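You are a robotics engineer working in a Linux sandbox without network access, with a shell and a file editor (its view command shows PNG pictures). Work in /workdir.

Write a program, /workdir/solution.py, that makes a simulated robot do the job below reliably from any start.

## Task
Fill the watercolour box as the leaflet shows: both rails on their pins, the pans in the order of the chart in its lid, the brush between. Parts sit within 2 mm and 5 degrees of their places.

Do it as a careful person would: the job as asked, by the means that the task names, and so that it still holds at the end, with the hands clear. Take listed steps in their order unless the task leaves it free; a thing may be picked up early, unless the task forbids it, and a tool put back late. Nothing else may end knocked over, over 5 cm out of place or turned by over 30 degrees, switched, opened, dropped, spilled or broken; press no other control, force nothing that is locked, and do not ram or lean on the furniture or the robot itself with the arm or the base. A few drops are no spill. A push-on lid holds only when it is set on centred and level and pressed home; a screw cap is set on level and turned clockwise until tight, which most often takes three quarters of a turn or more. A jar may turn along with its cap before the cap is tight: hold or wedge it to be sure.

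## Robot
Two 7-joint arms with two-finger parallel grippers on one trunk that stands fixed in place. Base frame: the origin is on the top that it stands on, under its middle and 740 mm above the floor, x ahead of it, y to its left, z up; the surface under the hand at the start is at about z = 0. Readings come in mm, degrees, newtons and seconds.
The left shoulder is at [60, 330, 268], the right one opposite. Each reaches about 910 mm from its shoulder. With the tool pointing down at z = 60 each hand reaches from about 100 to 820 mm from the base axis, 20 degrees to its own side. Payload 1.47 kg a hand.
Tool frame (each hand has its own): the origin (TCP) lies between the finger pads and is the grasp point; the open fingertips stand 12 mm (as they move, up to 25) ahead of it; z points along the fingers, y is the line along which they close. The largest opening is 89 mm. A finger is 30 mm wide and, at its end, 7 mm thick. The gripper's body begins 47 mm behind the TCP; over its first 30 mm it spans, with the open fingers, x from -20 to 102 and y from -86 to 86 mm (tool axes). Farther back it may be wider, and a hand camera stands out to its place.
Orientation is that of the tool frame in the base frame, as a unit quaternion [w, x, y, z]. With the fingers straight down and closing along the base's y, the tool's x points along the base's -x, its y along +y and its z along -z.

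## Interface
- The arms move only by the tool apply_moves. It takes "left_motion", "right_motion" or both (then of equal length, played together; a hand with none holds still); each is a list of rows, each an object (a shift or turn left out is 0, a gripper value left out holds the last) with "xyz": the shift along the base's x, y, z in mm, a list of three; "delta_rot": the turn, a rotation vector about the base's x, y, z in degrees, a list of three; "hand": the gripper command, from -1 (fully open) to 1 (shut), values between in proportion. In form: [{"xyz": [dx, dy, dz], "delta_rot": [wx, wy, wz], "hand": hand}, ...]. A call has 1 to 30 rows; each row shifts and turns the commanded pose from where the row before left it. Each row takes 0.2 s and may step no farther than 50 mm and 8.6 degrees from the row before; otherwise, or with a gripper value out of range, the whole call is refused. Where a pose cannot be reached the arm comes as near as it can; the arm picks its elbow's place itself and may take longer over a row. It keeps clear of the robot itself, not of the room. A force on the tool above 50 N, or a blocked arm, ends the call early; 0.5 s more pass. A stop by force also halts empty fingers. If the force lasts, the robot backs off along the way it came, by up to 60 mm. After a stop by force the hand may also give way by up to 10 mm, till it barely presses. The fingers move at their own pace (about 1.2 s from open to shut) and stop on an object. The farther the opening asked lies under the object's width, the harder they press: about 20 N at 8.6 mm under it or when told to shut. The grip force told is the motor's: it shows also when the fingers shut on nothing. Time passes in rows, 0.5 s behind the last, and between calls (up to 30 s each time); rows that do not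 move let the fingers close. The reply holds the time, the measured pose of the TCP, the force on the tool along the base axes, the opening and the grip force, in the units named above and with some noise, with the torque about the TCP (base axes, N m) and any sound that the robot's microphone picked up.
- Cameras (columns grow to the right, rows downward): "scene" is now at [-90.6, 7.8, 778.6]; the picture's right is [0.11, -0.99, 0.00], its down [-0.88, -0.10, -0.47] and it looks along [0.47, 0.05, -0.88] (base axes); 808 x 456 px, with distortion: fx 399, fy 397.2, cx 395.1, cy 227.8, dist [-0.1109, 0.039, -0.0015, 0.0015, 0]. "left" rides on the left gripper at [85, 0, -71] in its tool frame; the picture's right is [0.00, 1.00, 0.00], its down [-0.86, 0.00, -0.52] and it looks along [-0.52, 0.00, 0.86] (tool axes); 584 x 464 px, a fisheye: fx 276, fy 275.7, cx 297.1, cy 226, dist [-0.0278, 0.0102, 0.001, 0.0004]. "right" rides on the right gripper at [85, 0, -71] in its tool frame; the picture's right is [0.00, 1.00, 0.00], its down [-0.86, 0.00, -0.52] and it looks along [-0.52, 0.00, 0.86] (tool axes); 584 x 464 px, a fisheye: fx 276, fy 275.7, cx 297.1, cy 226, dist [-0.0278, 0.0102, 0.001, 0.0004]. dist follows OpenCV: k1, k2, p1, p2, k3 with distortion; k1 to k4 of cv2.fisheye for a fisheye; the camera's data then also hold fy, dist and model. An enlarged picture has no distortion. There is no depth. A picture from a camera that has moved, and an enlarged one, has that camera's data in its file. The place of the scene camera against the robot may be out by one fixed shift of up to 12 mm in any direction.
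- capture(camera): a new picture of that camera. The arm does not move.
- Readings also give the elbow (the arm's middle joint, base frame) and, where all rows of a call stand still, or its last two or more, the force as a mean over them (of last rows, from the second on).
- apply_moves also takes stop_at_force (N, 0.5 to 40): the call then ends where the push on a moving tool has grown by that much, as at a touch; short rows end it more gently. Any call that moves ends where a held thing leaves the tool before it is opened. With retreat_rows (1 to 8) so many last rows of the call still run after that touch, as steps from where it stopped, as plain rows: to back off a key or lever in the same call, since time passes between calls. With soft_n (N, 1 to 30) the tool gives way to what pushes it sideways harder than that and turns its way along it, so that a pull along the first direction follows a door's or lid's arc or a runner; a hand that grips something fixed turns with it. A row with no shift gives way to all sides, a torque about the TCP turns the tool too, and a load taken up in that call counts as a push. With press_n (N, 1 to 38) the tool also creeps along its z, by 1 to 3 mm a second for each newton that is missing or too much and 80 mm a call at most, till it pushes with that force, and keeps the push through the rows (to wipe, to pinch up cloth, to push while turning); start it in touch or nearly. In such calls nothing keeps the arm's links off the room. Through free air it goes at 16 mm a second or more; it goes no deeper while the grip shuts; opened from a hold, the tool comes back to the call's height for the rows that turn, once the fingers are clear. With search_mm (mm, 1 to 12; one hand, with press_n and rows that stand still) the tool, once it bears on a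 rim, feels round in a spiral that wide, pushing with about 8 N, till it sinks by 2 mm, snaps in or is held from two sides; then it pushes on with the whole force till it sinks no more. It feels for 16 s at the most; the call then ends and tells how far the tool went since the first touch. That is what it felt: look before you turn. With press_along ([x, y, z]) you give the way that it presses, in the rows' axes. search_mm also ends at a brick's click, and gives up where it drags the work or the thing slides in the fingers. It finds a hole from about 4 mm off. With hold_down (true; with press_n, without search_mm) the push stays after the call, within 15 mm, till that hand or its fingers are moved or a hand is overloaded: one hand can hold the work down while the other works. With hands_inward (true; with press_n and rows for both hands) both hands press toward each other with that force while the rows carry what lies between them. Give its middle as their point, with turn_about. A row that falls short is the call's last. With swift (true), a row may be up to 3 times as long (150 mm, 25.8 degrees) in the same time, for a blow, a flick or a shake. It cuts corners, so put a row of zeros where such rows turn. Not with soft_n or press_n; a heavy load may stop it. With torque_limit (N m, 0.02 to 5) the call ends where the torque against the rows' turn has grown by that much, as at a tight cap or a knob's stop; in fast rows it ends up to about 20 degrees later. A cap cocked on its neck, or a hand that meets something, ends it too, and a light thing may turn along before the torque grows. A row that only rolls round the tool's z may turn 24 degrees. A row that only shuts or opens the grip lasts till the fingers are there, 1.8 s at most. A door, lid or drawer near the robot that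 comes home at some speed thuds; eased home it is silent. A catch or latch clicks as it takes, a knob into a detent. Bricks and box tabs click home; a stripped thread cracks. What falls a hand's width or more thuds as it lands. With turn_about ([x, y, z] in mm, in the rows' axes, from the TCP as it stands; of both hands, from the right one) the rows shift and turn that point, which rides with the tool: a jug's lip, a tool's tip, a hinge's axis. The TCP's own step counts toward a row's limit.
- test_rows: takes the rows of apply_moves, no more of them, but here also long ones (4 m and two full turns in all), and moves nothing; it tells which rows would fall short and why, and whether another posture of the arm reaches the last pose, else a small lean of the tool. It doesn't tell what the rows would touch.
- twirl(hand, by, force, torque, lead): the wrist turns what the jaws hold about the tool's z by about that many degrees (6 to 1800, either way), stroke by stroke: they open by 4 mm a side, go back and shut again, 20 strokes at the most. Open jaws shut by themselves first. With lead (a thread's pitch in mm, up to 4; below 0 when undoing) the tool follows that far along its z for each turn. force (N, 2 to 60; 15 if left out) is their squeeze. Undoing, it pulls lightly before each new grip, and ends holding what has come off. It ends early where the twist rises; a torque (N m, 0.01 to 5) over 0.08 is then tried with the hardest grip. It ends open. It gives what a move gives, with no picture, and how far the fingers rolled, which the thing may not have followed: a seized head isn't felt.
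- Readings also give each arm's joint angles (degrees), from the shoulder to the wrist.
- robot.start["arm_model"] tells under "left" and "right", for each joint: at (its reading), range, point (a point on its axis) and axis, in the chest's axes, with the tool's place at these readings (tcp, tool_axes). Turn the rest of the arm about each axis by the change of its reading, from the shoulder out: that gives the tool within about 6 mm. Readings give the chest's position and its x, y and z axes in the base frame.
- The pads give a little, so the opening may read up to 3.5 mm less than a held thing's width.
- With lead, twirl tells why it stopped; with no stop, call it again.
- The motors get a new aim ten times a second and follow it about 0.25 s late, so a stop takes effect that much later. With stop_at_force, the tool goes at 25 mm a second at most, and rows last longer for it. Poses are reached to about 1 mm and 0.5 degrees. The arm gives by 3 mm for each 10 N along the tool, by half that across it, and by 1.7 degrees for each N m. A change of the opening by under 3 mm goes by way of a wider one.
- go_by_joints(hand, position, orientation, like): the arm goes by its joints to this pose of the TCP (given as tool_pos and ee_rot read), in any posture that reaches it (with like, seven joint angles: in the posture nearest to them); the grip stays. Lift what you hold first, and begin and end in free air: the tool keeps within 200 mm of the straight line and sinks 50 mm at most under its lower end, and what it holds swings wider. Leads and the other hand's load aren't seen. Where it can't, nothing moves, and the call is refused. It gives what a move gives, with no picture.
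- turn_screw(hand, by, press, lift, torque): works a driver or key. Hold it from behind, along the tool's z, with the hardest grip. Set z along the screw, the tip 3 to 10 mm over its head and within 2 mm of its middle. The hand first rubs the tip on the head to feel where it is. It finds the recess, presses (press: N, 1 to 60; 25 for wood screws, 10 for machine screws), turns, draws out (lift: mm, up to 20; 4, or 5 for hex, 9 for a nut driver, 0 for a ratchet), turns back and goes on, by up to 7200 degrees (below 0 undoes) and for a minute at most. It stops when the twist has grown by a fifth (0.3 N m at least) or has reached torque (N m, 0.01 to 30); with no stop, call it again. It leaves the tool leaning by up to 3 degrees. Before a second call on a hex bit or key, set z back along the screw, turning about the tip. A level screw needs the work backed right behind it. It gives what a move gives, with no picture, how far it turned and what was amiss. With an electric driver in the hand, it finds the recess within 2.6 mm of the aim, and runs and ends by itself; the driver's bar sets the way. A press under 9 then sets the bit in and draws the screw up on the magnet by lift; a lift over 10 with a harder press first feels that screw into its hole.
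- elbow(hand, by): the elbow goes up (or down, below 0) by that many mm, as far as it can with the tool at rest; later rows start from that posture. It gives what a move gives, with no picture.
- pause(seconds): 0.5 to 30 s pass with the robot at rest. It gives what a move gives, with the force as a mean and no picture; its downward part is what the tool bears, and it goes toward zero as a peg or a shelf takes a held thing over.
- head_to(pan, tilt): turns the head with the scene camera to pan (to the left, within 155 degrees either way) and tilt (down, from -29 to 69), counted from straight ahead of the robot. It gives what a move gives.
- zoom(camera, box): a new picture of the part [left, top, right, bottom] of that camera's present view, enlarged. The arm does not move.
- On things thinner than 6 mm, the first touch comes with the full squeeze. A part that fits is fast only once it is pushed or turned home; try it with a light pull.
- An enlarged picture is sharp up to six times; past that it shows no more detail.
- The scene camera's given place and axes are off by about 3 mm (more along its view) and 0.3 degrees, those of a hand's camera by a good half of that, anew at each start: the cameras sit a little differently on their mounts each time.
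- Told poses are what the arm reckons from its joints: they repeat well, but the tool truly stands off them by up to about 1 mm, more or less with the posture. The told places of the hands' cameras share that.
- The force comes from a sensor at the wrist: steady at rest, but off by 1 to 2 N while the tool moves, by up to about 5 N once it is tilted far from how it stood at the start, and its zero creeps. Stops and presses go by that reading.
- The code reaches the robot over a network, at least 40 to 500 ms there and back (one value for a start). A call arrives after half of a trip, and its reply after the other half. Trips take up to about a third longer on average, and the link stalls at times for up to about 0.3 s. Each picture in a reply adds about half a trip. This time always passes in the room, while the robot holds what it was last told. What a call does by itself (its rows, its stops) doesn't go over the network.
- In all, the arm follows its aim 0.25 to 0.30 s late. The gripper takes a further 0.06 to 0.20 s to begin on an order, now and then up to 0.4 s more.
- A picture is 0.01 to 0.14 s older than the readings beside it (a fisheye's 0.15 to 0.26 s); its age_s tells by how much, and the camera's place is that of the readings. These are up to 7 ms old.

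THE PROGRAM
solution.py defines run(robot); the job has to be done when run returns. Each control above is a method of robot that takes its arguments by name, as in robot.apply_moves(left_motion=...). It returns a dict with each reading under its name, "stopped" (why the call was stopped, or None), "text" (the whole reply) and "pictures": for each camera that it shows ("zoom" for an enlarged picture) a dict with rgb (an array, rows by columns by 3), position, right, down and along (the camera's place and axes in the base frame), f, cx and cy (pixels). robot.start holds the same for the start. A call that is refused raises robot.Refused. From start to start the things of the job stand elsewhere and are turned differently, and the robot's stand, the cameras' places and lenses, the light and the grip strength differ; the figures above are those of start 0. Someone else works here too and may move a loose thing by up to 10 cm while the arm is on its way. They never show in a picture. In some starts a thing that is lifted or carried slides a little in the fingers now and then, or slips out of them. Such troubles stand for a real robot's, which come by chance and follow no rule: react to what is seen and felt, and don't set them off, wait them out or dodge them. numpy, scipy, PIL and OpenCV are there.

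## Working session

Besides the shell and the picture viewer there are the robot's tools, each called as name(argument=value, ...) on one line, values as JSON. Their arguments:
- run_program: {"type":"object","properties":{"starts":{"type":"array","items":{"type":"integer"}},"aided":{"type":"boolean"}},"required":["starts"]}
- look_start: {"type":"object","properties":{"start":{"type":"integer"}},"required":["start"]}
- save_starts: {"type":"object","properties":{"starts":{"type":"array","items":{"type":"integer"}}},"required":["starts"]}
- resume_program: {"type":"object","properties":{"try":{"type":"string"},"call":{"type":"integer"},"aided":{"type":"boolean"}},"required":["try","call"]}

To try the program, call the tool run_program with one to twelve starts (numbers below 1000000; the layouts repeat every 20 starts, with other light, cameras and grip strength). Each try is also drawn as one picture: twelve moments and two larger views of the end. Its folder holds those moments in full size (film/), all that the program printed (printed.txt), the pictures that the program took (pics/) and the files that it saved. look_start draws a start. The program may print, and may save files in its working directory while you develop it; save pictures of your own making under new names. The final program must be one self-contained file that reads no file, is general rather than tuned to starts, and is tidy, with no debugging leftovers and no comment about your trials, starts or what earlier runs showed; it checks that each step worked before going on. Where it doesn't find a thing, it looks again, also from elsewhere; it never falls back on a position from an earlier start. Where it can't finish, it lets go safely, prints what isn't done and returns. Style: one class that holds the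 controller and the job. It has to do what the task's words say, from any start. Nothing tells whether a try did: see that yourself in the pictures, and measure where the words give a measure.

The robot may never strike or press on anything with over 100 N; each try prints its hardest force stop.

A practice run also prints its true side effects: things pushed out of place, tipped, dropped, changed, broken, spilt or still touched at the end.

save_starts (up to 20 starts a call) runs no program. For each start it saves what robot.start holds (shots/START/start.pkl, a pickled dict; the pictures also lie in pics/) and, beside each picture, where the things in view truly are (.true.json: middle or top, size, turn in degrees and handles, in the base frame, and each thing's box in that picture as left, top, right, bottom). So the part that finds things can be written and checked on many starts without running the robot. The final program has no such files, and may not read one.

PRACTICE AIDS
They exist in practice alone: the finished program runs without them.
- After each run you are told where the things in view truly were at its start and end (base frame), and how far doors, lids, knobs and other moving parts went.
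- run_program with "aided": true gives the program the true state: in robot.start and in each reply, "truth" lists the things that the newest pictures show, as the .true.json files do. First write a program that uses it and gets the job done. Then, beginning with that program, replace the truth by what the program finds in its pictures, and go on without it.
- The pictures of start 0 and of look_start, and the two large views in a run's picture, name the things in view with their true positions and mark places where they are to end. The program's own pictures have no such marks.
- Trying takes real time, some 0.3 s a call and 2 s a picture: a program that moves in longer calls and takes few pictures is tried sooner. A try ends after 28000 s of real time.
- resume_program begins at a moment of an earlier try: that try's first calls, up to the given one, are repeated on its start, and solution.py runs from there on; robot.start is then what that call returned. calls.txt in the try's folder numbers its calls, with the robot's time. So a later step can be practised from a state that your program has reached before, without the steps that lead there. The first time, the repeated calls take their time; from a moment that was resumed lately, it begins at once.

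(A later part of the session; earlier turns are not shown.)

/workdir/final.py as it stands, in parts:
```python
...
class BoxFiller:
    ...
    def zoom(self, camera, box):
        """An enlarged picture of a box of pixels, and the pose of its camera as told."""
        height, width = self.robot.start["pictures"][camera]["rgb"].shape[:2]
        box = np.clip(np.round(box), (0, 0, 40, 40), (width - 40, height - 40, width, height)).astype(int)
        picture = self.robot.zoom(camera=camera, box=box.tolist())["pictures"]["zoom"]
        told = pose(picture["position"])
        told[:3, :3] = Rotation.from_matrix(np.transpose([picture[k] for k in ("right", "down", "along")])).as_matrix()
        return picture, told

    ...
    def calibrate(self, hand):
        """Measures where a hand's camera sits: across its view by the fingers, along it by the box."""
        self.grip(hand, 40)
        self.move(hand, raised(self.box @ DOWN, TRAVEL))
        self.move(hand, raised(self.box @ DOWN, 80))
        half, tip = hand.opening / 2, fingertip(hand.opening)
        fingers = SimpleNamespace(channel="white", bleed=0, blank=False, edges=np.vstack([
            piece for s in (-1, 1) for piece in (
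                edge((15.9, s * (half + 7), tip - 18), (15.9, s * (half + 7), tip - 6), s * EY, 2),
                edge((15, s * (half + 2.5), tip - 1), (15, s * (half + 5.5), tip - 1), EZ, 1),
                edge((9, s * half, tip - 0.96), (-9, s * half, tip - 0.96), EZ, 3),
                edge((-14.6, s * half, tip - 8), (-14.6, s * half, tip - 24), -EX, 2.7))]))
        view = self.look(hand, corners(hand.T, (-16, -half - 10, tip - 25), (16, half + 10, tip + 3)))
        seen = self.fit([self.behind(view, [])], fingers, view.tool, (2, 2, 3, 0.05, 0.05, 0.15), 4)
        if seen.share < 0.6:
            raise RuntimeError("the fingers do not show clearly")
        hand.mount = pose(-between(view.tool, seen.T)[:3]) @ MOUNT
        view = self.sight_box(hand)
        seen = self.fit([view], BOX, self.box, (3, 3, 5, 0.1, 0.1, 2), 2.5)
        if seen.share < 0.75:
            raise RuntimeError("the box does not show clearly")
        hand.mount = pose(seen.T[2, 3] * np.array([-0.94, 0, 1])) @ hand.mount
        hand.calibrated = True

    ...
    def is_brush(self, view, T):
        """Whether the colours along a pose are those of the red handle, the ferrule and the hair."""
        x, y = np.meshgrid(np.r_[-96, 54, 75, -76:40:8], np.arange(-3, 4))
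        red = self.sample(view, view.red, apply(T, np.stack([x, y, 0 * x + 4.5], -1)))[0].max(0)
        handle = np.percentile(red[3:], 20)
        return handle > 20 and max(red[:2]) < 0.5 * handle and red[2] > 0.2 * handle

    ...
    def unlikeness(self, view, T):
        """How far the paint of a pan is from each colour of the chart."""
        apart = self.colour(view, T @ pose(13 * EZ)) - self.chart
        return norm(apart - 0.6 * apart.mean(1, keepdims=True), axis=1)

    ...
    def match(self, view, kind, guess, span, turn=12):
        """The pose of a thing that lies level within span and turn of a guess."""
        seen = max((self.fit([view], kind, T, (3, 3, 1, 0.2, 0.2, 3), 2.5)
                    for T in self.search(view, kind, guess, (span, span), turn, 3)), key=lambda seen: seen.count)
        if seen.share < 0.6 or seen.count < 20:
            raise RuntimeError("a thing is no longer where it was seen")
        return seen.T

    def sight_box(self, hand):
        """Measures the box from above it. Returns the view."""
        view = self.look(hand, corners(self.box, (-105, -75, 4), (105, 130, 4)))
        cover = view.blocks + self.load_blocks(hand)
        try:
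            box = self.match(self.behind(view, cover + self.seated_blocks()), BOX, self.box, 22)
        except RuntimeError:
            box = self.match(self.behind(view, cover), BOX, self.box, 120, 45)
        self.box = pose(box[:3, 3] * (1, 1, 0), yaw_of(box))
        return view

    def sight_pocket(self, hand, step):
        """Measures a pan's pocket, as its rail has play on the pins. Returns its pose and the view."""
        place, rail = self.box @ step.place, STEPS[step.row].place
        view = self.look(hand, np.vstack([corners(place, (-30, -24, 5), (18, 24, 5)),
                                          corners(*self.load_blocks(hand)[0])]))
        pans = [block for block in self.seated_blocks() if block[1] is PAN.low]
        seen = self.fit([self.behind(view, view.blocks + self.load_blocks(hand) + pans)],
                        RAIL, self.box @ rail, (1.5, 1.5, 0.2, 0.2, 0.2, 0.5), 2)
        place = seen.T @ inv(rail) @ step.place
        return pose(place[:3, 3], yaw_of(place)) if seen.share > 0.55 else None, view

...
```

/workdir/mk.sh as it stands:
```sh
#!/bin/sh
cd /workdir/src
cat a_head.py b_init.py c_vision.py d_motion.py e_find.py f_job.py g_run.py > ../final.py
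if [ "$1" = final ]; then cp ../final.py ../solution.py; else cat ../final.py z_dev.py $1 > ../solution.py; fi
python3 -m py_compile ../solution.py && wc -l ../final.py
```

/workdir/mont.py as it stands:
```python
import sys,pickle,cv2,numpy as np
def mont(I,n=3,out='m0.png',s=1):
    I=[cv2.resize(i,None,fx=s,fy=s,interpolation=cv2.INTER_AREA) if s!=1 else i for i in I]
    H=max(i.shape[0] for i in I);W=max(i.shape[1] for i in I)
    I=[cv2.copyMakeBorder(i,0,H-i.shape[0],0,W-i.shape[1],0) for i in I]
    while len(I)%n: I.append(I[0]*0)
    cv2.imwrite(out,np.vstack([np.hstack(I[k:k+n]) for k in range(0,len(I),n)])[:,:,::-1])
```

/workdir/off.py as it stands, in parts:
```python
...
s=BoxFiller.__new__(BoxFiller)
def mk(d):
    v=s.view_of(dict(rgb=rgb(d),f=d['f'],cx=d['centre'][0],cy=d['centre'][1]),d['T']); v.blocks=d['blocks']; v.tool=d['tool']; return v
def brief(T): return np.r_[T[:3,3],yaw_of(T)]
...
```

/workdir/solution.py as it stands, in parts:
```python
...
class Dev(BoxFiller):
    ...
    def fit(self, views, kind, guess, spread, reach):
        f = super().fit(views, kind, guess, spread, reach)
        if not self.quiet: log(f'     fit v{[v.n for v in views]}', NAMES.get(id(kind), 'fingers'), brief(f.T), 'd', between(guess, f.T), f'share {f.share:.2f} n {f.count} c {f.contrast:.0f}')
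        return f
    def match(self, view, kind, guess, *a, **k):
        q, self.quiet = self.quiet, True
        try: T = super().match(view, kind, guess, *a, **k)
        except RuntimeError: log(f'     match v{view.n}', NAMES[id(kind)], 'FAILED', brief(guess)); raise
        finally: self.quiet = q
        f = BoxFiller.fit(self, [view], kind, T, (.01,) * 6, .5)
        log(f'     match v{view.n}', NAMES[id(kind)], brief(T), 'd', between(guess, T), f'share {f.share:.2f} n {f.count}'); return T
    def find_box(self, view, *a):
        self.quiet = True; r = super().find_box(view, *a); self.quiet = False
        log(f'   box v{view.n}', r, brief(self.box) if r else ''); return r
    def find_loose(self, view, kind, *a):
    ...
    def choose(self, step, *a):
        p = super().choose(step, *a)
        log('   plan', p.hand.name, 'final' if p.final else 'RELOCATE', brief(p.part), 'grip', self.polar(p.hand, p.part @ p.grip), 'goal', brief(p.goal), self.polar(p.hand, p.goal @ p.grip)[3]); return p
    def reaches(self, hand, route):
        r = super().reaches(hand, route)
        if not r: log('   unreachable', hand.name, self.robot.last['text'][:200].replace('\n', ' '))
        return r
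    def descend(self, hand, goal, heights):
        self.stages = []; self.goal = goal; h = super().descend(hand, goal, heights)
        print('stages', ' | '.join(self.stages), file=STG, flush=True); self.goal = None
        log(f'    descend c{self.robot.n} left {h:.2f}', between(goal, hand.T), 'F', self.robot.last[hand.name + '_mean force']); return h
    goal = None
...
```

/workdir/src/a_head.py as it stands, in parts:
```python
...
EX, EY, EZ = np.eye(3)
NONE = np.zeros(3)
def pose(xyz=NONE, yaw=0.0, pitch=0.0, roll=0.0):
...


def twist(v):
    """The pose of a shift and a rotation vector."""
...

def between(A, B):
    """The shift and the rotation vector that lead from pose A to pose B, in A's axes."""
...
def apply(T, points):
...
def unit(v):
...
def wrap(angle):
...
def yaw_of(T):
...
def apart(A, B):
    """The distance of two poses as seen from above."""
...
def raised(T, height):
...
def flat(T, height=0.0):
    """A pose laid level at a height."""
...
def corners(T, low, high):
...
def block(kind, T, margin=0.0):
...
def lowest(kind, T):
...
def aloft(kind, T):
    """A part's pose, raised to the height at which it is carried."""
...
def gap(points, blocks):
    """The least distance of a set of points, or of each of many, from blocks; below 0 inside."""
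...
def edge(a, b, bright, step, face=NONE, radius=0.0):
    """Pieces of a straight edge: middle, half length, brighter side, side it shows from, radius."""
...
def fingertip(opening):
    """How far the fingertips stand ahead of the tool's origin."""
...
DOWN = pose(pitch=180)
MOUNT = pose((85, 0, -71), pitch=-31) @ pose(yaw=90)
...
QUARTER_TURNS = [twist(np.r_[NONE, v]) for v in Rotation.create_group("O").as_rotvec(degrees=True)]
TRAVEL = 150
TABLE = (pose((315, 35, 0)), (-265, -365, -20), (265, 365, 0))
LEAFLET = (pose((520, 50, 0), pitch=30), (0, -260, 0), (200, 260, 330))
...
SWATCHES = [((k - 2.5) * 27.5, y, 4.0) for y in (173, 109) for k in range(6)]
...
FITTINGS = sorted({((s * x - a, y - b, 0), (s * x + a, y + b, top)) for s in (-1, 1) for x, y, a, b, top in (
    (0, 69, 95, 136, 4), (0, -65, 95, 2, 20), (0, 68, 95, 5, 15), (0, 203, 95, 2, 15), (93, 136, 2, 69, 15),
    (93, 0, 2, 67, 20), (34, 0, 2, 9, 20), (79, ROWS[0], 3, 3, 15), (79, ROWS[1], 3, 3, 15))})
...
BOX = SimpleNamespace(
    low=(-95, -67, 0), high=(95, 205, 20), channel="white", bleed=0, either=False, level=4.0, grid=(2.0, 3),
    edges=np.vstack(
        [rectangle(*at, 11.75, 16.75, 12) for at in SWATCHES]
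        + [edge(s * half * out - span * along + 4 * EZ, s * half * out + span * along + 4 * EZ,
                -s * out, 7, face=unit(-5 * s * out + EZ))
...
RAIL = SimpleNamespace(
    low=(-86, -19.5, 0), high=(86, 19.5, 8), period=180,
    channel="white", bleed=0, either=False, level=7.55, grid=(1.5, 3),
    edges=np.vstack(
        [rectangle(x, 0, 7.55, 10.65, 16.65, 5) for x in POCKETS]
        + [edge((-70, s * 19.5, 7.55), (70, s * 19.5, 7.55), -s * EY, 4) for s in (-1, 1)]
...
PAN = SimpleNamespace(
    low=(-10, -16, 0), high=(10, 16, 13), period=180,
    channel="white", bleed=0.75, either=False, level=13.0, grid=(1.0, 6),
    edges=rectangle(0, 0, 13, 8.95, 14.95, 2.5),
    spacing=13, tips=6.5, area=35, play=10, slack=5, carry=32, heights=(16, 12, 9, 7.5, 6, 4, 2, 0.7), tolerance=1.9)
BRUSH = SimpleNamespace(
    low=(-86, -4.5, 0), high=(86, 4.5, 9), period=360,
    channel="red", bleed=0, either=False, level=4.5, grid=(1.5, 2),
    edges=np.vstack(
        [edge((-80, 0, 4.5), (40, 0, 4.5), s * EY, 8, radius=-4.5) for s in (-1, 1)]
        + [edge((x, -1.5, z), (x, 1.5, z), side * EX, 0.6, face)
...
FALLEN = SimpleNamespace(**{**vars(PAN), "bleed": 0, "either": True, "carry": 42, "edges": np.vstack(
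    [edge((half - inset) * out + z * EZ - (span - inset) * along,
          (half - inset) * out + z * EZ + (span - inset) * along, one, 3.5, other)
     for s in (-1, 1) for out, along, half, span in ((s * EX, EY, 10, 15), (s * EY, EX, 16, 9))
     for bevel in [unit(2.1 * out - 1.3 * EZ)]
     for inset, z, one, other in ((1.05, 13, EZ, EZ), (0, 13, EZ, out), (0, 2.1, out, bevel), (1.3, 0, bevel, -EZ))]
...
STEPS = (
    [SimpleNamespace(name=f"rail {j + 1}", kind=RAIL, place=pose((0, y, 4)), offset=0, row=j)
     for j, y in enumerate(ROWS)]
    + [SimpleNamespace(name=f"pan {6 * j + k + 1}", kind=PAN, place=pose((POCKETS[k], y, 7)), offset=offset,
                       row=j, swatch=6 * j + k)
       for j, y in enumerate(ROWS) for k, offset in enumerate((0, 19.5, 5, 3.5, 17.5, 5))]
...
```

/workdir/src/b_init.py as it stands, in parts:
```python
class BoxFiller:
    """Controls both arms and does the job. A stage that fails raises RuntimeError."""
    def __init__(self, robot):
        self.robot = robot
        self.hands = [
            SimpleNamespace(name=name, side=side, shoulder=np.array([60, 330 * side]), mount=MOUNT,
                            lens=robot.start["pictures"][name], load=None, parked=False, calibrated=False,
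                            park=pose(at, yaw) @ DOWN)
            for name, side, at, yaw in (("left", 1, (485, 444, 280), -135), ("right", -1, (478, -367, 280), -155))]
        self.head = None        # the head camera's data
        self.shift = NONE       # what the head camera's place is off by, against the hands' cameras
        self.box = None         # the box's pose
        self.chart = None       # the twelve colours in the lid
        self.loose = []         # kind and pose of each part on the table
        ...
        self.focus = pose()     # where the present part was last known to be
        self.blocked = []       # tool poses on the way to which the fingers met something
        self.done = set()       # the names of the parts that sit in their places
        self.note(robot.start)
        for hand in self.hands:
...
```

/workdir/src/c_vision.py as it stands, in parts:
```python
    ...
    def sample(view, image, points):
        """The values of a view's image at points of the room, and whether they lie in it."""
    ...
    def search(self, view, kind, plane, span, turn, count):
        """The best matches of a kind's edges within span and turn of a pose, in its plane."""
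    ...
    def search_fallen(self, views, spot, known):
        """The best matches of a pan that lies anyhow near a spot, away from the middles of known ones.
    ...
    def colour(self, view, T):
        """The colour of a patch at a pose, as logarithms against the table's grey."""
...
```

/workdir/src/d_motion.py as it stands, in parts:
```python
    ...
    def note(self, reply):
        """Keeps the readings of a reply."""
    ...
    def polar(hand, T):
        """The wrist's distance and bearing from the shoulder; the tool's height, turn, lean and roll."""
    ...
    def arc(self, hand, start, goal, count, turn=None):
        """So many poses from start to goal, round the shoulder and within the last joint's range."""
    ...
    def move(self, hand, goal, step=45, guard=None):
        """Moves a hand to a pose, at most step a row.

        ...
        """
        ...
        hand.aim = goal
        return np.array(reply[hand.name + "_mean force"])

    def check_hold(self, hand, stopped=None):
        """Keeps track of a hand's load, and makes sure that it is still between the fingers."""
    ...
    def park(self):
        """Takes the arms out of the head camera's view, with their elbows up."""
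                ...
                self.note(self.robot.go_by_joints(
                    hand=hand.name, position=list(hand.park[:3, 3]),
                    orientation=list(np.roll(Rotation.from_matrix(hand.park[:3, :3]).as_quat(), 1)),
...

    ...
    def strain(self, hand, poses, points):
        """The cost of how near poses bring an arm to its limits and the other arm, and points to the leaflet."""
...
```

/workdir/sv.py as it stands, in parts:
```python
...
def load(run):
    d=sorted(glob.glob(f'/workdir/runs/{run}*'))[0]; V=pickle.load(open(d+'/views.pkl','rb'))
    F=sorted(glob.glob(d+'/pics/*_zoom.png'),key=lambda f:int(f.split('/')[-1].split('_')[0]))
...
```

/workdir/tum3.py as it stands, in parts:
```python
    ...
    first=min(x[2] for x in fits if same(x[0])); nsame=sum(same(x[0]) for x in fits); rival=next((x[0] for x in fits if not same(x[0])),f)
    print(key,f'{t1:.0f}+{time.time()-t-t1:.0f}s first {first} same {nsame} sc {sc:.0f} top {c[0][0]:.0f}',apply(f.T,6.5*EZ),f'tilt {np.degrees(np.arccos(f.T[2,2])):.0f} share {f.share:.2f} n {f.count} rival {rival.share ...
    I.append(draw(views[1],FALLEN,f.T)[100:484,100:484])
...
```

```bash
cd /workdir; cat > src/e_find.py <<'E'
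    # ---------------------------------------------------------------- taking pictures

    def zoom(self, camera, box):
        """An enlarged picture of a box of pixels, and the pose of its camera as told."""
        height, width = self.robot.start["pictures"][camera]["rgb"].shape[:2]
        box = np.clip(np.round(box), (0, 0, 40, 40), (width - 40, height - 40, width, height)).astype(int)
        picture = self.robot.zoom(camera=camera, box=box.tolist())["pictures"]["zoom"]
        told = pose(picture["position"])
        told[:3, :3] = Rotation.from_matrix(np.transpose([picture[k] for k in ("right", "down", "along")])).as_matrix()
        return picture, told

    def overlook(self):
        """The head camera's view of the table, with the level pose and the span that it covers."""
        lens = self.head
        q = (corners(*TABLE) - lens["position"]) @ np.transpose([lens[k] for k in ("right", "down", "along")])
        matrix = np.array([[lens["f"], 0, lens["cx"]], [0, lens["fy"], lens["cy"]], [0, 0, 1]])
        u = cv2.projectPoints(q, NONE, NONE, matrix, np.array(lens["dist"]))[0][:, 0]
        picture, told = self.zoom("scene", np.r_[u.min(0), u.max(0)])
        view = self.view_of(picture, pose(self.shift) @ told)
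        view.plane, view.span = TABLE[0], TABLE[2][:2]
        return view

    def look(self, hand, points):
        """A hand camera's view of points of the room, with the fingers and the seated pans as blocks."""
        q = apply(inv(hand.T @ hand.mount), points)
        q = np.clip(q[:, :2] / np.maximum(q[:, 2:], 1), -0.9, (0.9, 0.55))
        q = np.array([q.min(0), q.max(0)])
        lens = hand.lens
        angle = np.arctan(norm(q, axis=1, keepdims=True))
        u = unit(q) * angle * (1 + lens["dist"][0] * angle ** 2) * lens["f"] + (lens["cx"], lens["cy"])
        picture, told = self.zoom(hand.name, u.ravel())
        tool = hand.T.copy()
        tool[:3, :3] = told[:3, :3] @ MOUNT[:3, :3].T
        view = self.view_of(picture, tool @ hand.mount)
        view.tool, half, tip = tool, hand.opening / 2, fingertip(hand.opening)
        view.blocks = [(tool, (-20, -90, -80), (30, 90, -47))] + self.seated(PAN)
        for side in (pose(), pose(yaw=180)):
            view.blocks += [(tool @ side, (-16.5, half, -20), (16.5, half + 7.5, tip)),
                            (tool @ side, (-16.5, half, -20), (16.5, half + 13, tip - 12)),
                            (tool @ side, (-16.5, half, -60), (16.5, half + 40, tip - 35))]
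        return view

    def lookouts(self):
        """The hands' views of the table from above, for what the head does not see."""
        for hand in self.hands:
            for x, y in ((330, 230), (330, 20), (170, 60)):
                self.move(hand, pose((x, hand.side * y, 260), -90) @ DOWN)
                below = pose(apply(hand.T, (-90, 0, 260)))
                view = self.look(hand, corners(below, (-300, -300, 0), (300, 300, 0)))
                view.plane, view.span = below, (230, 230)
                yield view
            self.park()

    def study(self, kind, spot):
        """Three close views of a part's surroundings, from above and two sides; none if out of reach."""
        scale, options = 1 if kind is PAN else 1.6, []
        for hand, yaw in product(self.hands, range(0, 360, 30)):
            route = [pose((*spot[:2, 3], 0), yaw) @ pose(85 * EX + scale * np.array(at)) @ DOWN
                     for at in ((-15, 0, TRAVEL), (-15, 0, 90), (-90, 70, 90), (-90, -70, 90))]
            options.append((self.strain(hand, route, self.outline(40)), hand, route))
        for cost, hand, route in sorted(options, key=lambda option: option[0])[:6]:
            if cost < 100 and self.reaches(hand, route):
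                self.grip(hand, 40)
                self.move(hand, route[0])
                views = []
                for T in route[1:]:
                    self.move(hand, T)
                    views.append(self.look(hand, corners(*block(kind, flat(spot, 8), 22 * scale ** 2))))
                if self.over_box(spot):
                    self.move(hand, raised(self.box @ DOWN, 80))
                    self.sight_box(hand)
                self.park()
                return views
        return []

    @staticmethod
    def behind(view, blocks):
        return SimpleNamespace(**{**vars(view), "blocks": blocks})

    def seated(self, *kinds):
        """The parts of some kinds that sit in the box, as blocks."""
        return [block(step.kind, self.box @ step.place) for step in STEPS
                if step.name in self.done and any(step.kind is kind for kind in kinds)]

    @staticmethod
    def carried(hand):
        return [block(hand.load.kind, hand.T @ hand.load.grasp)] if hand.load else []

    def over_box(self, T):
        return gap([flat(T, 10)[:3, 3]], [block(BOX, self.box)]) < 0

    def calibrate(self, hand):
        """Measures where a hand's camera sits: across its view by the fingers, along it by the box."""
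        self.grip(hand, 40)
        self.move(hand, raised(self.box @ DOWN, TRAVEL))
        self.move(hand, raised(self.box @ DOWN, 80))
        half, tip = hand.opening / 2, fingertip(hand.opening)
        fingers = SimpleNamespace(channel="white", bleed=0, either=False, edges=np.vstack([
            piece for s in (-1, 1) for piece in (
                edge((15.9, s * (half + 7), tip - 18), (15.9, s * (half + 7), tip - 6), s * EY, 2),
                edge((15, s * (half + 2.5), tip - 1), (15, s * (half + 5.5), tip - 1), EZ, 1),
                edge((9, s * half, tip - 0.96), (-9, s * half, tip - 0.96), EZ, 3),
                edge((-14.6, s * half, tip - 8), (-14.6, s * half, tip - 24), -EX, 2.7))]))
        view = self.look(hand, corners(hand.T, (-16, -half - 10, tip - 25), (16, half + 10, tip + 3)))
        seen = self.fit([self.behind(view, [])], fingers, view.tool, (2, 2, 3, 0.05, 0.05, 0.15), 4)
        if seen.share < 0.6:
            raise RuntimeError("the fingers do not show clearly")
        hand.mount = pose(-between(view.tool, seen.T)[:3]) @ MOUNT
        view = self.sight_box(hand)
        seen = self.fit([view], BOX, self.box, (3, 3, 5, 0.1, 0.1, 2), 2.5)
        if seen.share < 0.7:
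            raise RuntimeError("the box does not show clearly")
        hand.mount = pose(seen.T[2, 3] * np.array([-0.94, 0, 1])) @ hand.mount
        hand.calibrated = True

    # ---------------------------------------------------------------- finding things

    def find_box(self, view):
        """Takes the box's pose, and at first the chart's colours, from a view of the table that shows them."""
        seen = max((self.fit([view], BOX, T, (5, 5, 10, 0.3, 0.3, 3), 4)
                    for T in self.search(view, BOX, view.plane, view.span, 180, 3)), key=lambda seen: seen.count)
        if seen.share < 0.65 or seen.count < 100:
            return False
        view.T = raised(view.T, -seen.T[2, 3])
        self.box = flat(seen.T)
        if self.chart is None:
            self.chart = np.array([self.colour(view, self.box @ pose(at)) for at in SWATCHES])
        return True

    def survey(self):
        """Finds the box, with the head or else with the hands. Returns the head's view."""
        self.park()
        view = self.overlook()
        if not any(map(self.find_box, chain([view], self.lookouts()))):
            raise RuntimeError("the box is not in sight")
        self.park()
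        view.box = self.box
        self.first = self.first or view
        return view

    def is_brush(self, view, T):
        """Whether the colours along a pose are those of the red handle, the ferrule and the hair."""
        x, y = np.meshgrid(np.r_[-96, 54, 75, -76:40:8], np.arange(-3, 4))
        red = self.sample(view, view.red, apply(T, np.dstack([x, y, 0 * x + 4.5])))[0].max(0)
        handle = np.percentile(red[3:], 20)
        return handle > 20 and max(red[:2]) < 0.5 * handle and red[2] > 0.2 * handle

    def find_loose(self, view, kind):
        """The poses of a kind's level parts that a view shows outside their places, the surest first."""
        if kind is BRUSH:
            return [T for T in self.search(view, kind, raised(view.plane, 12), view.span, 180, 12)
                    if self.is_brush(view, T)]
        taken = [T for T, _, _ in self.seated(kind)]
        if kind is PAN:
            fits = [self.fit([view], kind, T, (3, 3, 0.3, 0.3, 0.3, 4), 2)
                    for T in self.search(view, kind, view.plane, view.span, 90, 120)]
            fits = sorted((seen for seen in fits if seen.contrast > 40), key=lambda seen: -seen.contrast)
            taken += [self.box @ pose(at) for at in SWATCHES]
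        else:
            fits = sorted((self.fit([view], kind, T, (3, 3, 4, 0.3, 0.3, 4), 2)
                           for T in self.search(view, kind, view.plane, view.span, 90, 8)),
                          key=lambda seen: -seen.count)
        poses = []
        for seen in fits:
            if (all(apart(seen.T, T) > kind.spacing for T in taken + poses)
                    and seen.count > 0.85 * len(kind.edges) and gap([seen.T[:3, 3]], [LEAFLET]) > -25):
                poses.append(flat(seen.T))
        return poses

    def unlikeness(self, view, T):
        """How far the paint of a pan is from each colour of the chart."""
        off = self.colour(view, T @ pose(13 * EZ)) - self.chart
        return norm(off - 0.6 * off.mean(1, keepdims=True), axis=1)

    def pan_shown(self, view, step):
        """The swatch that is most like the pan in a step's place, or None if a view shows no pan there."""
        place = self.box @ step.place
        seen = self.fit([view], PAN, place, (2, 2, 0.3, 0.3, 0.3, 3), 2)
        return self.unlikeness(view, seen.T).argmin() if seen.share > 0.7 and apart(seen.T, place) < 3 else None

    def take_stock(self, view, step):
        """Notes the parts that lie on the table in a view. Returns the poses of all that fit a step."""
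        for kind in (RAIL, PAN, BRUSH):
            steps = [other for other in STEPS if other.kind is kind and other.name not in self.done]
            poses = self.find_loose(view, kind)[:len(steps) + 3 * (kind is PAN)] if steps else []
            self.loose += [(kind, T) for T in poses if not self.over_box(T)]
            if kind is step.kind:
                wanted, swatches = poses, [other.swatch for other in steps if kind is PAN]
        if step.kind is not PAN:
            return wanted
        costs = np.reshape([self.unlikeness(view, T) for T in wanted], (-1, 12))[:, swatches]
        return [wanted[i] for i, j in zip(*linear_sum_assignment(np.minimum(costs, 0.6)))
                if swatches[j] == step.swatch and costs[i, j] < 0.5]

    def changes(self, view, earlier):
        """Where the head's view shows something that an earlier one did not, even if the box has moved."""
        x, y = np.meshgrid(*[np.arange(-span, span, 1.5) for span in view.span])
        grid = apply(view.plane, np.dstack([x, y, 0 * x + 16]))
        now, inside = self.sample(view, view.white / view.grey.mean(), grid)
        then = earlier.white / earlier.grey.mean()
        others = (gaussian_filter(now, 8), self.sample(view, then, grid)[0],
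                  self.sample(earlier, then, apply(earlier.box @ inv(view.box), grid))[0])
        news = inside * np.min([gaussian_filter(np.abs(now - other), 5) for other in others], 0)
        return [pose(at) for at in grid[(news == maximum_filter(news, 15)) & (news > 0.05)]]

    def examine(self, kind, spot, known):
        """The pose of a part that lies anyhow near a spot and is none of the known blocks, or None."""
        views = self.study(kind, spot)
        if not views:
            return None
        middles = [corners(*other).mean(0) for other in known]
        if kind is PAN:
            kind, guesses = FALLEN, self.search_fallen(views, spot, middles)
        else:
            guesses = [T for rough in self.search(views[0], kind, flat(spot, 10), (60, 60), 24, 2)
                       for z, pitch, roll in product((-8, 0, 8), (-6, 0, 6), (-22, 0, 22) if kind is RAIL else (0,))
                       for T in self.search(views[0], kind, rough @ pose(z * EZ, 0, pitch, roll), (9, 9), 0, 1)]
        fits = [self.fit(views, kind, T, (3, 3, 3, 0.01 if kind is BRUSH else 8, 8, 8), 2.5) for T in guesses]
        fits = [seen for seen in fits if seen.share > 0.66 and seen.count > len(kind.edges) * 0.7
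                and lowest(kind, seen.T) > -2
                and all(norm(corners(*block(kind, seen.T)).mean(0) - at) > 6 for at in middles)]
        return max(fits, key=lambda seen: seen.count * seen.share).T if fits else None

    def find_stray(self, step, view, wanted):
        """Looks closely wherever a part that went astray may lie. Returns its pose, or None."""
        known = self.seated(step.kind)
        if step.kind is PAN:
            known += [block(PAN, T) for kind, T in self.loose if kind is PAN and not any(T is W for W in wanted)]
            spots = wanted + self.changes(view, self.before or view) + [
                T for T in self.changes(view, self.first) if not self.over_box(T)]
            spots.sort(key=lambda T: apart(T, self.focus))
        else:
            spots = sorted(wanted, key=lambda T: apart(T, self.focus))
            spots.insert(sum(apart(T, self.focus) < 100 for T in spots), self.focus)
        spots = [T for k, T in enumerate(spots) if all(apart(T, other) > 15 for other in spots[:k])]
        return next((T for T in (self.examine(step.kind, spot, known) for spot in spots[:4]) if T is not None), None)

    def locate(self, step, view, wary):
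        """The kind and the poses of what could be taken up for a step."""
        self.loose = []
        wanted = self.take_stock(view, step)
        parts = [T for T in wanted if not self.over_box(T)]
        if wary or not parts or len(parts) < len(wanted):
            stray = self.find_stray(step, view, wanted)
            if stray is not None and step.kind is not PAN:
                return step.kind, [stray]
            if stray is not None and not any(np.abs(between(T, stray)[:3]).max() < 3 and stray[2, 2] > 0.99
                                             for T in parts):
                return FALLEN, [stray]
        else:
            self.before = view
        others = ([T for T in self.take_stock(other, step) if not self.over_box(T)] for other in self.lookouts())
        parts = next(filter(None, chain([parts], others)), None)
        self.park()
        if not parts:
            raise RuntimeError(f"{step.name} is not in sight")
        return step.kind, parts

    def match(self, view, kind, guess, span, turn=12):
        """The pose of a thing that lies within span and turn of a guess, and is tilted like it."""
        starts = [guess] if kind is FALLEN else self.search(view, kind, guess, (span, span), turn, 3)
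        seen = max((self.fit([view], kind, T, (3, 3, 1, 0.2, 0.2, 3), 2.5) for T in starts),
                   key=lambda seen: seen.count)
        if seen.share < 0.55 or seen.count < 18:
            raise RuntimeError("a thing is no longer where it was seen")
        return guess @ twist(between(guess, seen.T) * (1, 1, 1, 0, 0, 1))

    def sight_box(self, hand):
        """Measures the box from above it. Returns the view."""
        view = self.look(hand, corners(self.box, (-105, -75, 4), (105, 130, 4)))
        cover = view.blocks + self.carried(hand)
        try:
            box = flat(self.match(self.behind(view, cover + self.seated(RAIL)), BOX, self.box, 22))
        except RuntimeError:
            box = flat(self.match(self.behind(view, cover), BOX, self.box, 120, 45))
        if apart(box, self.box) < 18:
            self.shift = self.shift + (box - self.box)[:3, 3]
        self.box = box
        return view

    def sight_pocket(self, hand, step):
        """Measures a pan's pocket, as its rail has play on the pins. Returns its pose and the view."""
        place, rail = self.box @ step.place, STEPS[step.row].place
        view = self.look(hand, np.vstack([corners(place, (-30, -24, 5), (18, 24, 5)), corners(*self.carried(hand)[0])]))
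        seen = self.fit([self.behind(view, view.blocks + self.carried(hand))],
                        RAIL, self.box @ rail, (1.5, 1.5, 0.2, 0.2, 0.2, 0.5), 2)
        place = seen.T @ inv(rail) @ step.place
        return flat(place, place[2, 3]) if seen.share > 0.55 else None, view

E
cat > src/f_job.py <<'E'
    # ---------------------------------------------------------------- choosing a grip

    @staticmethod
    def hold(width, offset, height, lean=0):
        """A grip across y, with the middle of the fingers' ends at an offset along x and a height."""
        return pose((offset, 0, height), pitch=lean) @ pose(fingertip(width) * EZ) @ DOWN

    @staticmethod
    def outline(opening):
        """Points on the fingers, their links, the gripper's body and the camera, in the tool's frame."""
        half, tip = opening / 2, fingertip(opening)
        return np.array([(x, s * (half + out), tip - back) for s in (-1, 1) for x in np.linspace(-15.5, 15.5, 9)
                         for out, back in ((0, 0), (3.5, 0), (7, 0), (7, 6), (12.5, 12), (20, 30), (40, 70))]
                        + [(102, y, -61) for y in (-25, 0, 25)])

    def risk(self, tools, width, play, obstacles):
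        """For each of some tool poses, the cost of how near the fingers come to things, open or shut."""
        points = np.vstack([self.outline(width), self.outline(width + play)])
        room = gap(np.array([apply(T, points) for T in tools]), obstacles)
        return 100 * np.exp(-room / 1.5) + 30 * np.exp(-room / 6)

    def obstacles(self, kind, part):
        """The blocks that the fingers must clear at a part, with a floor for whatever it lies on."""
        blocks = [block(other, T) for other, T in self.loose if other.low != kind.low or apart(T, part) > kind.spacing]
        blocks += self.seated(RAIL, PAN, BRUSH) + [(self.box, *fitting) for fitting in FITTINGS] + self.blocked
        return ([other for other in blocks if gap([part[:3, 3]], [other]) < 130]
                + [(raised(TABLE[0], max(0, lowest(kind, part) - 3)), *TABLE[1:])])

    def free_spot(self, kind, T):
        """A part's pose, moved to a bare spot of the table nearby that both hands reach."""
        blocks = [block(*other) for other in self.loose] + [block(BOX, self.box)]
        cover = apply(T, list(product(*np.linspace(kind.low, kind.high, 7).T[:2], [0]))) - T[:3, 3]
        spots = [np.array([x, y, 5]) for x in range(150, 440, 20) for y in range(-200, 260, 20)
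                 if all(260 < norm((x, y) - hand.shoulder) < 640 for hand in self.hands)]
        spot = max(spots, key=lambda at: min(gap(at + cover * (1, 1, 0), blocks), 45) - 0.03 * norm(at - T[:3, 3]))
        return pose((*(spot - T[:3, 3])[:2], -lowest(kind, T))) @ T

    def direct(self, step, kind, part):
        """The ways to take a part straight to its place."""
        width, obstacles = 2 * kind.high[1], self.obstacles(kind, part)
        for flip, yaw, play in product(range(0, 360, kind.period), (0, 180), (kind.play, kind.slack)):
            turned, grip = part @ pose(yaw=flip), pose(step.offset * EX, yaw) @ self.hold(width, 0, kind.tips)
            cost = yaw / 30 + 20 * (play < kind.play) + self.risk([turned @ grip], width, play, obstacles)[0]
            yield dict(part=turned, goal=self.box @ step.place, grip=grip, width=width, play=play, cost=cost, final=True)

    def detours(self, step, kind, part):
        """The ways to take a part to a free spot, where a pan that has fallen is tipped toward upright.

        laid is the part's pose in a level frame in which the fingers close along y.
        """
        obstacles, spot = self.obstacles(kind, part), self.free_spot(step.kind, pose(part[:3, 3], yaw_of(self.box)))
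        for turn, (lean, tip) in product(QUARTER_TURNS, [(lean, 0) for lean in (0, 20, -20, 32, 45)]
                                         + [(-30, 75), (45, -75)]):
            points = corners(*block(kind, turn))
            length, width, height = np.ptp(points, axis=0)
            laid = pose(height / 2 * EZ - points.mean(0)) @ turn
            upright = (pose(pitch=90 * np.sign(tip)) @ laid)[2, 2]
            if (part @ inv(laid))[2, 2] < 0.6 or width > 45 or tip and (upright < laid[2, 2] + 0.5 or length > 25):
                continue
            goal = pose(pitch=tip) @ laid
            goal = raised(goal, -lowest(kind, goal))
            section = list(product(np.arange(0.5 - length / 2, length / 2), [0], np.arange(0.5, height)))
            at = np.array(list(product(np.linspace(-1, 1, 15) * min(length / 2 + 12, 45), np.arange(1, height + 8, 1.5))))
            holds = np.array([self.hold(width, *place, lean) for place in at])
            q = np.array([apply(inv(T), section) for T in holds])
            area = np.sum((np.abs(q[..., 0]) < 14) & (q[..., 2] < fingertip(width) - 0.5), 1)
            firm = area > kind.area
            if not firm.any():
                continue
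            grips = inv(laid) @ holds[firm]
            costs = (1500 / np.minimum(area[firm], 150) + np.abs(at[firm, 0]) / 6
                     + self.risk(goal @ grips, width, kind.slack, [(pose(), *TABLE[1:])]) / 2)
            cost, k, play = min((total.min(), total.argmin(), play) for play in (kind.play, kind.slack) for total in [
                costs + 20 * (play < kind.play) + self.risk(part @ grips, width, play, obstacles)])
            for spin in range(0, 360, 180 if length > 45 else 90):
                yield dict(part=part, goal=spot @ pose(yaw=spin) @ goal, grip=grips[k], width=width, play=play,
                           cost=cost + 60 + abs(lean) / 3 + 120 * (1 - upright), final=False)

    @staticmethod
    def route(plan):
        """The tool's poses from above a part to where it is to go. By the arm's foot, it lifts backward."""
        taken = plan.part @ plan.grip
        above, lift = taken @ pose(-55 * EZ), plan.kind.carry - lowest(plan.kind, plan.part)
        way = taken[:3, 2] / taken[2, 2] if norm(taken[:2, 3] - plan.hand.shoulder) < 200 else EZ
        return [raised(above, TRAVEL - above[2, 3]), above, taken, pose(lift * way) @ taken,
                aloft(plan.kind, plan.goal) @ plan.grip, plan.goal @ plan.grip]

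    def choose(self, step, kind, parts, limit):
        """The best plan that an arm can follow: into the box if that costs under a limit, else any."""
        plans = []
        for ways, limit in ((self.direct, limit), (self.detours, 700))[kind is FALLEN:]:
            for hand, way in product(self.hands, [way for part in parts for way in ways(step, kind, part)]):
                plan = SimpleNamespace(hand=hand, kind=kind, **way)
                route = self.route(plan)
                points = np.vstack([self.outline(plan.width + plan.play), corners(*block(kind, inv(plan.grip)))])
                plan.cost += (self.strain(hand, route[:3] + self.arc(hand, route[3], route[4], 4) + route[5:], points)
                              + abs(wrap(yaw_of(route[3]) - yaw_of(route[4]))) / 20)
                plans.append(plan)
            plans.sort(key=lambda plan: -plan.cost)
            while plans and plans[-1].cost < limit:
                plan = plans.pop()
                if self.reaches(plan.hand, self.route(plan)):
                    return plan
        raise RuntimeError(f"no hand reaches {step.name}")

    # ---------------------------------------------------------------- handling a part

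    def pick(self, plan):
        """Measures a part from close by, grips it and lifts it."""
        hand, kind, part, route = plan.hand, plan.kind, plan.part, self.route(plan)
        self.focus = part
        self.move(hand, route[0])
        self.grip(hand, plan.width + plan.play)
        for distance, span, turn in ((55, 14, 12), (25, 4, 0)):
            self.move(hand, part @ plan.grip @ pose(-distance * EZ))
            part = self.match(self.look(hand, corners(*block(kind, part, span + 4))), kind, part, span, turn)
        if abs(part[2, 3] - plan.part[2, 3]) > 2.5:
            raise RuntimeError("the part does not lie as it seemed to")
        if self.descend(hand, part @ plan.grip, (20, 15, 10, 6, 3, 1, 0)) > 1.2:
            half, tip = hand.opening / 2, fingertip(hand.opening)
            self.blocked += [(hand.T @ pose(yaw=yaw), (-15, half + 1, tip), (15, half + 7, tip + 12)) for yaw in (0, 180)]
            self.move(hand, hand.aim @ pose(-28 * EZ), step=10)
            raise RuntimeError("the fingers met something on the way down")
        grasp = inv(plan.grip @ pose(between(part @ plan.grip, hand.T)[:3] * (1, 0, 1)))
        self.grip(hand, plan.width - 8.5)
        hand.load = SimpleNamespace(kind=kind, width=plan.width, grasp=grasp, first=grasp)
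        self.check_hold(hand)
        self.blocked = []
        self.move(hand, pose((route[3] - route[2])[:3, 3]) @ hand.aim, step=15)

    def carry(self, hand, T, step=25):
        """Brings the hand's load over a pose, at carrying height."""
        self.move(hand, aloft(hand.load.kind, T) @ inv(hand.load.grasp), step)

    def let_go(self, hand):
        """Opens the fingers a little and draws them back."""
        load, hand.load = hand.load, None
        self.grip(hand, load.width + load.kind.slack)
        self.move(hand, hand.aim @ pose(-28 * EZ), step=10)

    def set_down(self, hand, T):
        """Sets the hand's load down at a pose on the table."""
        self.carry(hand, T)
        self.descend(hand, T @ inv(hand.load.grasp), (24, 18, 14, 11, 8, 6, 4, 2, 0.5))
        self.let_go(hand)

    def check_grasp(self, hand, view):
        """Measures how the load sits in the fingers and takes up a slide. Returns the grasp to aim with."""
        load = hand.load
        seen = self.fit([view], load.kind, view.tool @ load.grasp, (4, 0.3, 4, 0.3, 8, 0.3), 4)
        if seen.share < 0.6:
            raise RuntimeError("the part does not show clearly in the fingers")
        slide = between(view.tool @ load.grasp, seen.T) * (1, 0, 1, 0, 1, 0)
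        load.grasp = load.grasp @ twist(slide * (np.abs(slide) > 1))
        if (np.abs(between(load.first, load.grasp)[::2]) > (2.5, 4, 6)).any():
            raise RuntimeError("the part has slid too far in the fingers")
        if load.kind is not PAN:
            return load.grasp
        seen = self.fit([view], PAN, view.tool @ load.grasp, (3, 0.3, 0.1, 0.2, 0.2, 0.3), 2)
        return load.grasp @ pose(between(view.tool @ load.grasp, seen.T)[0] * EX)

    def hover(self, hand, step):
        """Measures a step's place and the load from above. Returns the place and the grasp."""
        for _ in range(4):
            self.carry(hand, self.box @ pose((-step.offset, *step.place[1:3, 3])))
            before = self.box
            view = self.sight_box(hand)
            place = self.box @ step.place
            if np.abs(between(before, self.box)).max() > 15:
                continue
            if step.kind is PAN:
                self.carry(hand, place @ pose((-16 * np.sign(hand.load.grasp[0, 0]), 0, 0)))
                place, view = self.sight_pocket(hand, step)
            if place is not None:
                return place, self.check_grasp(hand, view)
        self.focus = self.box @ step.place
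        raise RuntimeError(f"the place of {step.name} cannot be made out")

    def insert(self, hand, step):
        """Lowers the hand's load into its place and lets go. Returns that place."""
        for miss in ((0, 0), (0, 0), (1.2, 0), (-1.2, 0), (0, 1.2), (0, -1.2)):
            place, grasp = self.hover(hand, step)
            aim = place @ pose((*miss, 0))
            self.move(hand, aloft(step.kind, aim) @ inv(grasp), step=15)
            if self.descend(hand, aim @ inv(grasp), step.kind.heights) < step.kind.heights[-1] + 1.8:
                self.let_go(hand)
                return place
            self.move(hand, aloft(step.kind, aim) @ inv(grasp), step=15)
        raise RuntimeError(f"{step.name} does not go in")

    @staticmethod
    def lies_at(kind, T, place):
        """Whether a part's pose is that of a place."""
        return any(apart(T, place) < kind.tolerance and norm(between(place, turned)[3:]) < 4
                   and np.abs(corners(*block(kind, turned)) - corners(*block(kind, place)))[:, 2].max() < 2
                   for turned in (T @ pose(yaw=flip) for flip in range(0, 360, kind.period)))

    def sits(self, hand, step, place):
        """Whether the hand's camera shows the part that it has let go in its place."""
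        if step.kind is PAN:
            view = self.look(hand, corners(*block(PAN, place, 8)))
        else:
            view = self.sight_box(hand)
            place = self.box @ step.place
        seen = self.fit([view], step.kind, place, (2, 2, 0.2, 0.01 if step.kind is BRUSH else 3, 3, 3), 2.5)
        return seen.share > 0.6 and self.lies_at(step.kind, seen.T, place)

    def recover(self):
        """Sets down what a hand still holds: on a free spot, or else right below it."""
        focus = self.focus
        for hand, way in product(self.hands, ("aside", "below", "here")):
            if hand.load:
                kind, T = hand.load.kind, hand.T @ hand.load.grasp
                try:
                    if way == "here":
                        self.let_go(hand)
                    else:
                        self.carry(hand, T, step=15)
                        self.set_down(hand, self.free_spot(kind, T) if way == "aside" else raised(T, -lowest(kind, T)))
                except self.troubles as trouble:
                    print(f"While setting down: {trouble}")
        self.focus = focus

    # ---------------------------------------------------------------- the job

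    def review(self, view):
        """Opens again the step of each pan that the head's view does not show in its place."""
        for step in STEPS:
            if step.kind is PAN and step.name in self.done - self.examined and self.pan_shown(view, step) != step.swatch:
                print(f"{step.name} does not show in its place")
                self.done.remove(step.name)
                self.focus = self.box @ step.place

    def attempt(self, last):
        """Looks at the table and does the next thing, given how the last try ended. Returns how this one did."""
        view = self.survey()
        for hand in self.hands:
            if not hand.calibrated:
                self.calibrate(hand)
                return "ready"
        if last == "placed":
            self.review(view)
        step = next((step for step in STEPS if step.name not in self.done), None)
        if step is None:
            return "finished"
        kind, parts = self.locate(step, view, wary=last == "trouble")
        if (self.lies_at(step.kind, parts[0], self.box @ step.place)
                and (kind is not FALLEN or self.pan_shown(view, step) in (None, step.swatch))):
            self.examined.add(step.name)
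        else:
            plan = self.choose(step, kind, parts, 700 if last == "moved" else 100)
            self.pick(plan)
            if not plan.final:
                self.set_down(plan.hand, plan.goal)
                return "moved"
            if not self.sits(plan.hand, step, self.insert(plan.hand, step)):
                raise RuntimeError(f"{step.name} does not sit in its place")
        self.done.add(step.name)
        return "placed"

    def work(self):
        """Does the steps in their order, and gives up after a dozen tries that bring it no further."""
        self.robot.head_to(pan=0, tilt=62)
        self.head = self.robot.capture(camera="scene")["pictures"]["scene"]
        last, most, idle = "ready", 0, 0
        while last != "finished" and idle < 12:
            try:
                last = self.attempt(last)
            except self.troubles as trouble:
                print(f"Trouble: {trouble}")
                last = "trouble"
                self.recover()
            most, idle = (len(self.done), 0) if len(self.done) > most else (most, idle + 1)
        try:
            self.park()
        except self.troubles as trouble:
            print(f"The arms are not parked: {trouble}")
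        missing = [step.name for step in STEPS if step.name not in self.done]
        print("Not done: " + ", ".join(missing) if missing else "The box is filled.")
E
python3 - <<'E'
p='src/b_init.py'; t=open(p).read()
t=t.replace("        self.robot = robot\n","        self.robot = robot\n        self.troubles = (RuntimeError, ValueError, robot.Refused)\n")
t=t.replace("# tool poses on the way to which the fingers met something","# blocks where the fingers met something unseen")
t=t.replace("        self.note(robot.start)","        self.examined = set()   # those of them that were found there by a close look from three sides\n        self.note(robot.start)")
open(p,'w').write(t)
E
cat > src/z_dev.py <<'E'


import pickle, time, traceback
np.set_printoptions(precision=2, suppress=True, linewidth=200)
LOG = open('log.txt', 'w')
def log(*a): print(*a, file=LOG, flush=True)
def brief(T): return np.r_[T[:3, 3], yaw_of(T)]
def tilt(T): return round(float(np.degrees(np.arccos(np.clip(T[2, 2], -1, 1)))), 1)
NAMES = {id(BOX): 'box', id(RAIL): 'rail', id(PAN): 'pan', id(BRUSH): 'brush', id(FALLEN): 'fallen'}
class Counting:
    def __init__(s, robot):
        s.r = robot; s.n = 0; s.start = robot.start; s.Refused = robot.Refused; s.last = None
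        s.resumed = not all(k in s.start.get('pictures', {}) for k in ('left', 'right', 'scene')) or s.start.get('time_s', 9) > 1
        if s.resumed:
            s.start = dict(robot.pause(seconds=0.5))
            s.start['pictures'] = {k: robot.capture(camera=k)['pictures'][k] for k in ('left', 'right', 'scene')}
    def __getattr__(s, k):
        f = getattr(s.r, k)
        def g(**kw):
            s.n += 1; o = f(**kw); s.last = o
            if o.get('stopped'): log('   STOPPED', s.n, o['stopped'][:90])
            return o
        return g
class Dev(BoxFiller):
    nview = 0; quiet = 0
    def hush(self, f, *a, **k):
        self.quiet += 1
        try: return f(*a, **k)
        finally: self.quiet -= 1
    def view_of(self, picture, place):
        v = BoxFiller.view_of(picture, place); v.n = self.nview; self.nview += 1; v.call = self.robot.n
        self.views.append(v)
        for old in self.views[:-8]:
            if old is not self.first and old is not self.before and not hasattr(old, 'box'): old.rgb = old.white = old.red = None
        return v
    def save(self):
        pickle.dump([dict(call=v.call, T=v.T, f=v.f, centre=v.centre, blocks=v.blocks, **{k: getattr(v, k, None) for k in ('tool', 'box', 'plane', 'span')}) for v in self.views], open('views.pkl', 'wb'))
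    def fit(self, views, kind, guess, spread, reach):
        f = super().fit(views, kind, guess, spread, reach); self.fits.append(f)
        if not self.quiet: log(f'     fit v{[v.n for v in views]}', NAMES.get(id(kind), 'fingers'), brief(f.T), 'd', between(guess, f.T), f'share {f.share:.2f} n {f.count} c {f.contrast:.0f}')
        return f
    def match(self, view, kind, guess, *a, **k):
        self.fits = []
        try: T = self.hush(super().match, view, kind, guess, *a, **k)
        except RuntimeError: log(f'     match v{view.n}', NAMES[id(kind)], 'FAILED', brief(guess), [(round(float(f.share), 2), f.count) for f in self.fits]); raise
        f = max(self.fits, key=lambda f: f.count)
        log(f'     match v{view.n}', NAMES[id(kind)], brief(T), 'd', between(guess, f.T), f'share {f.share:.2f} n {f.count}'); return T
    def find_box(self, view):
        self.fits = []; r = self.hush(super().find_box, view); f = max(self.fits, key=lambda f: f.count)
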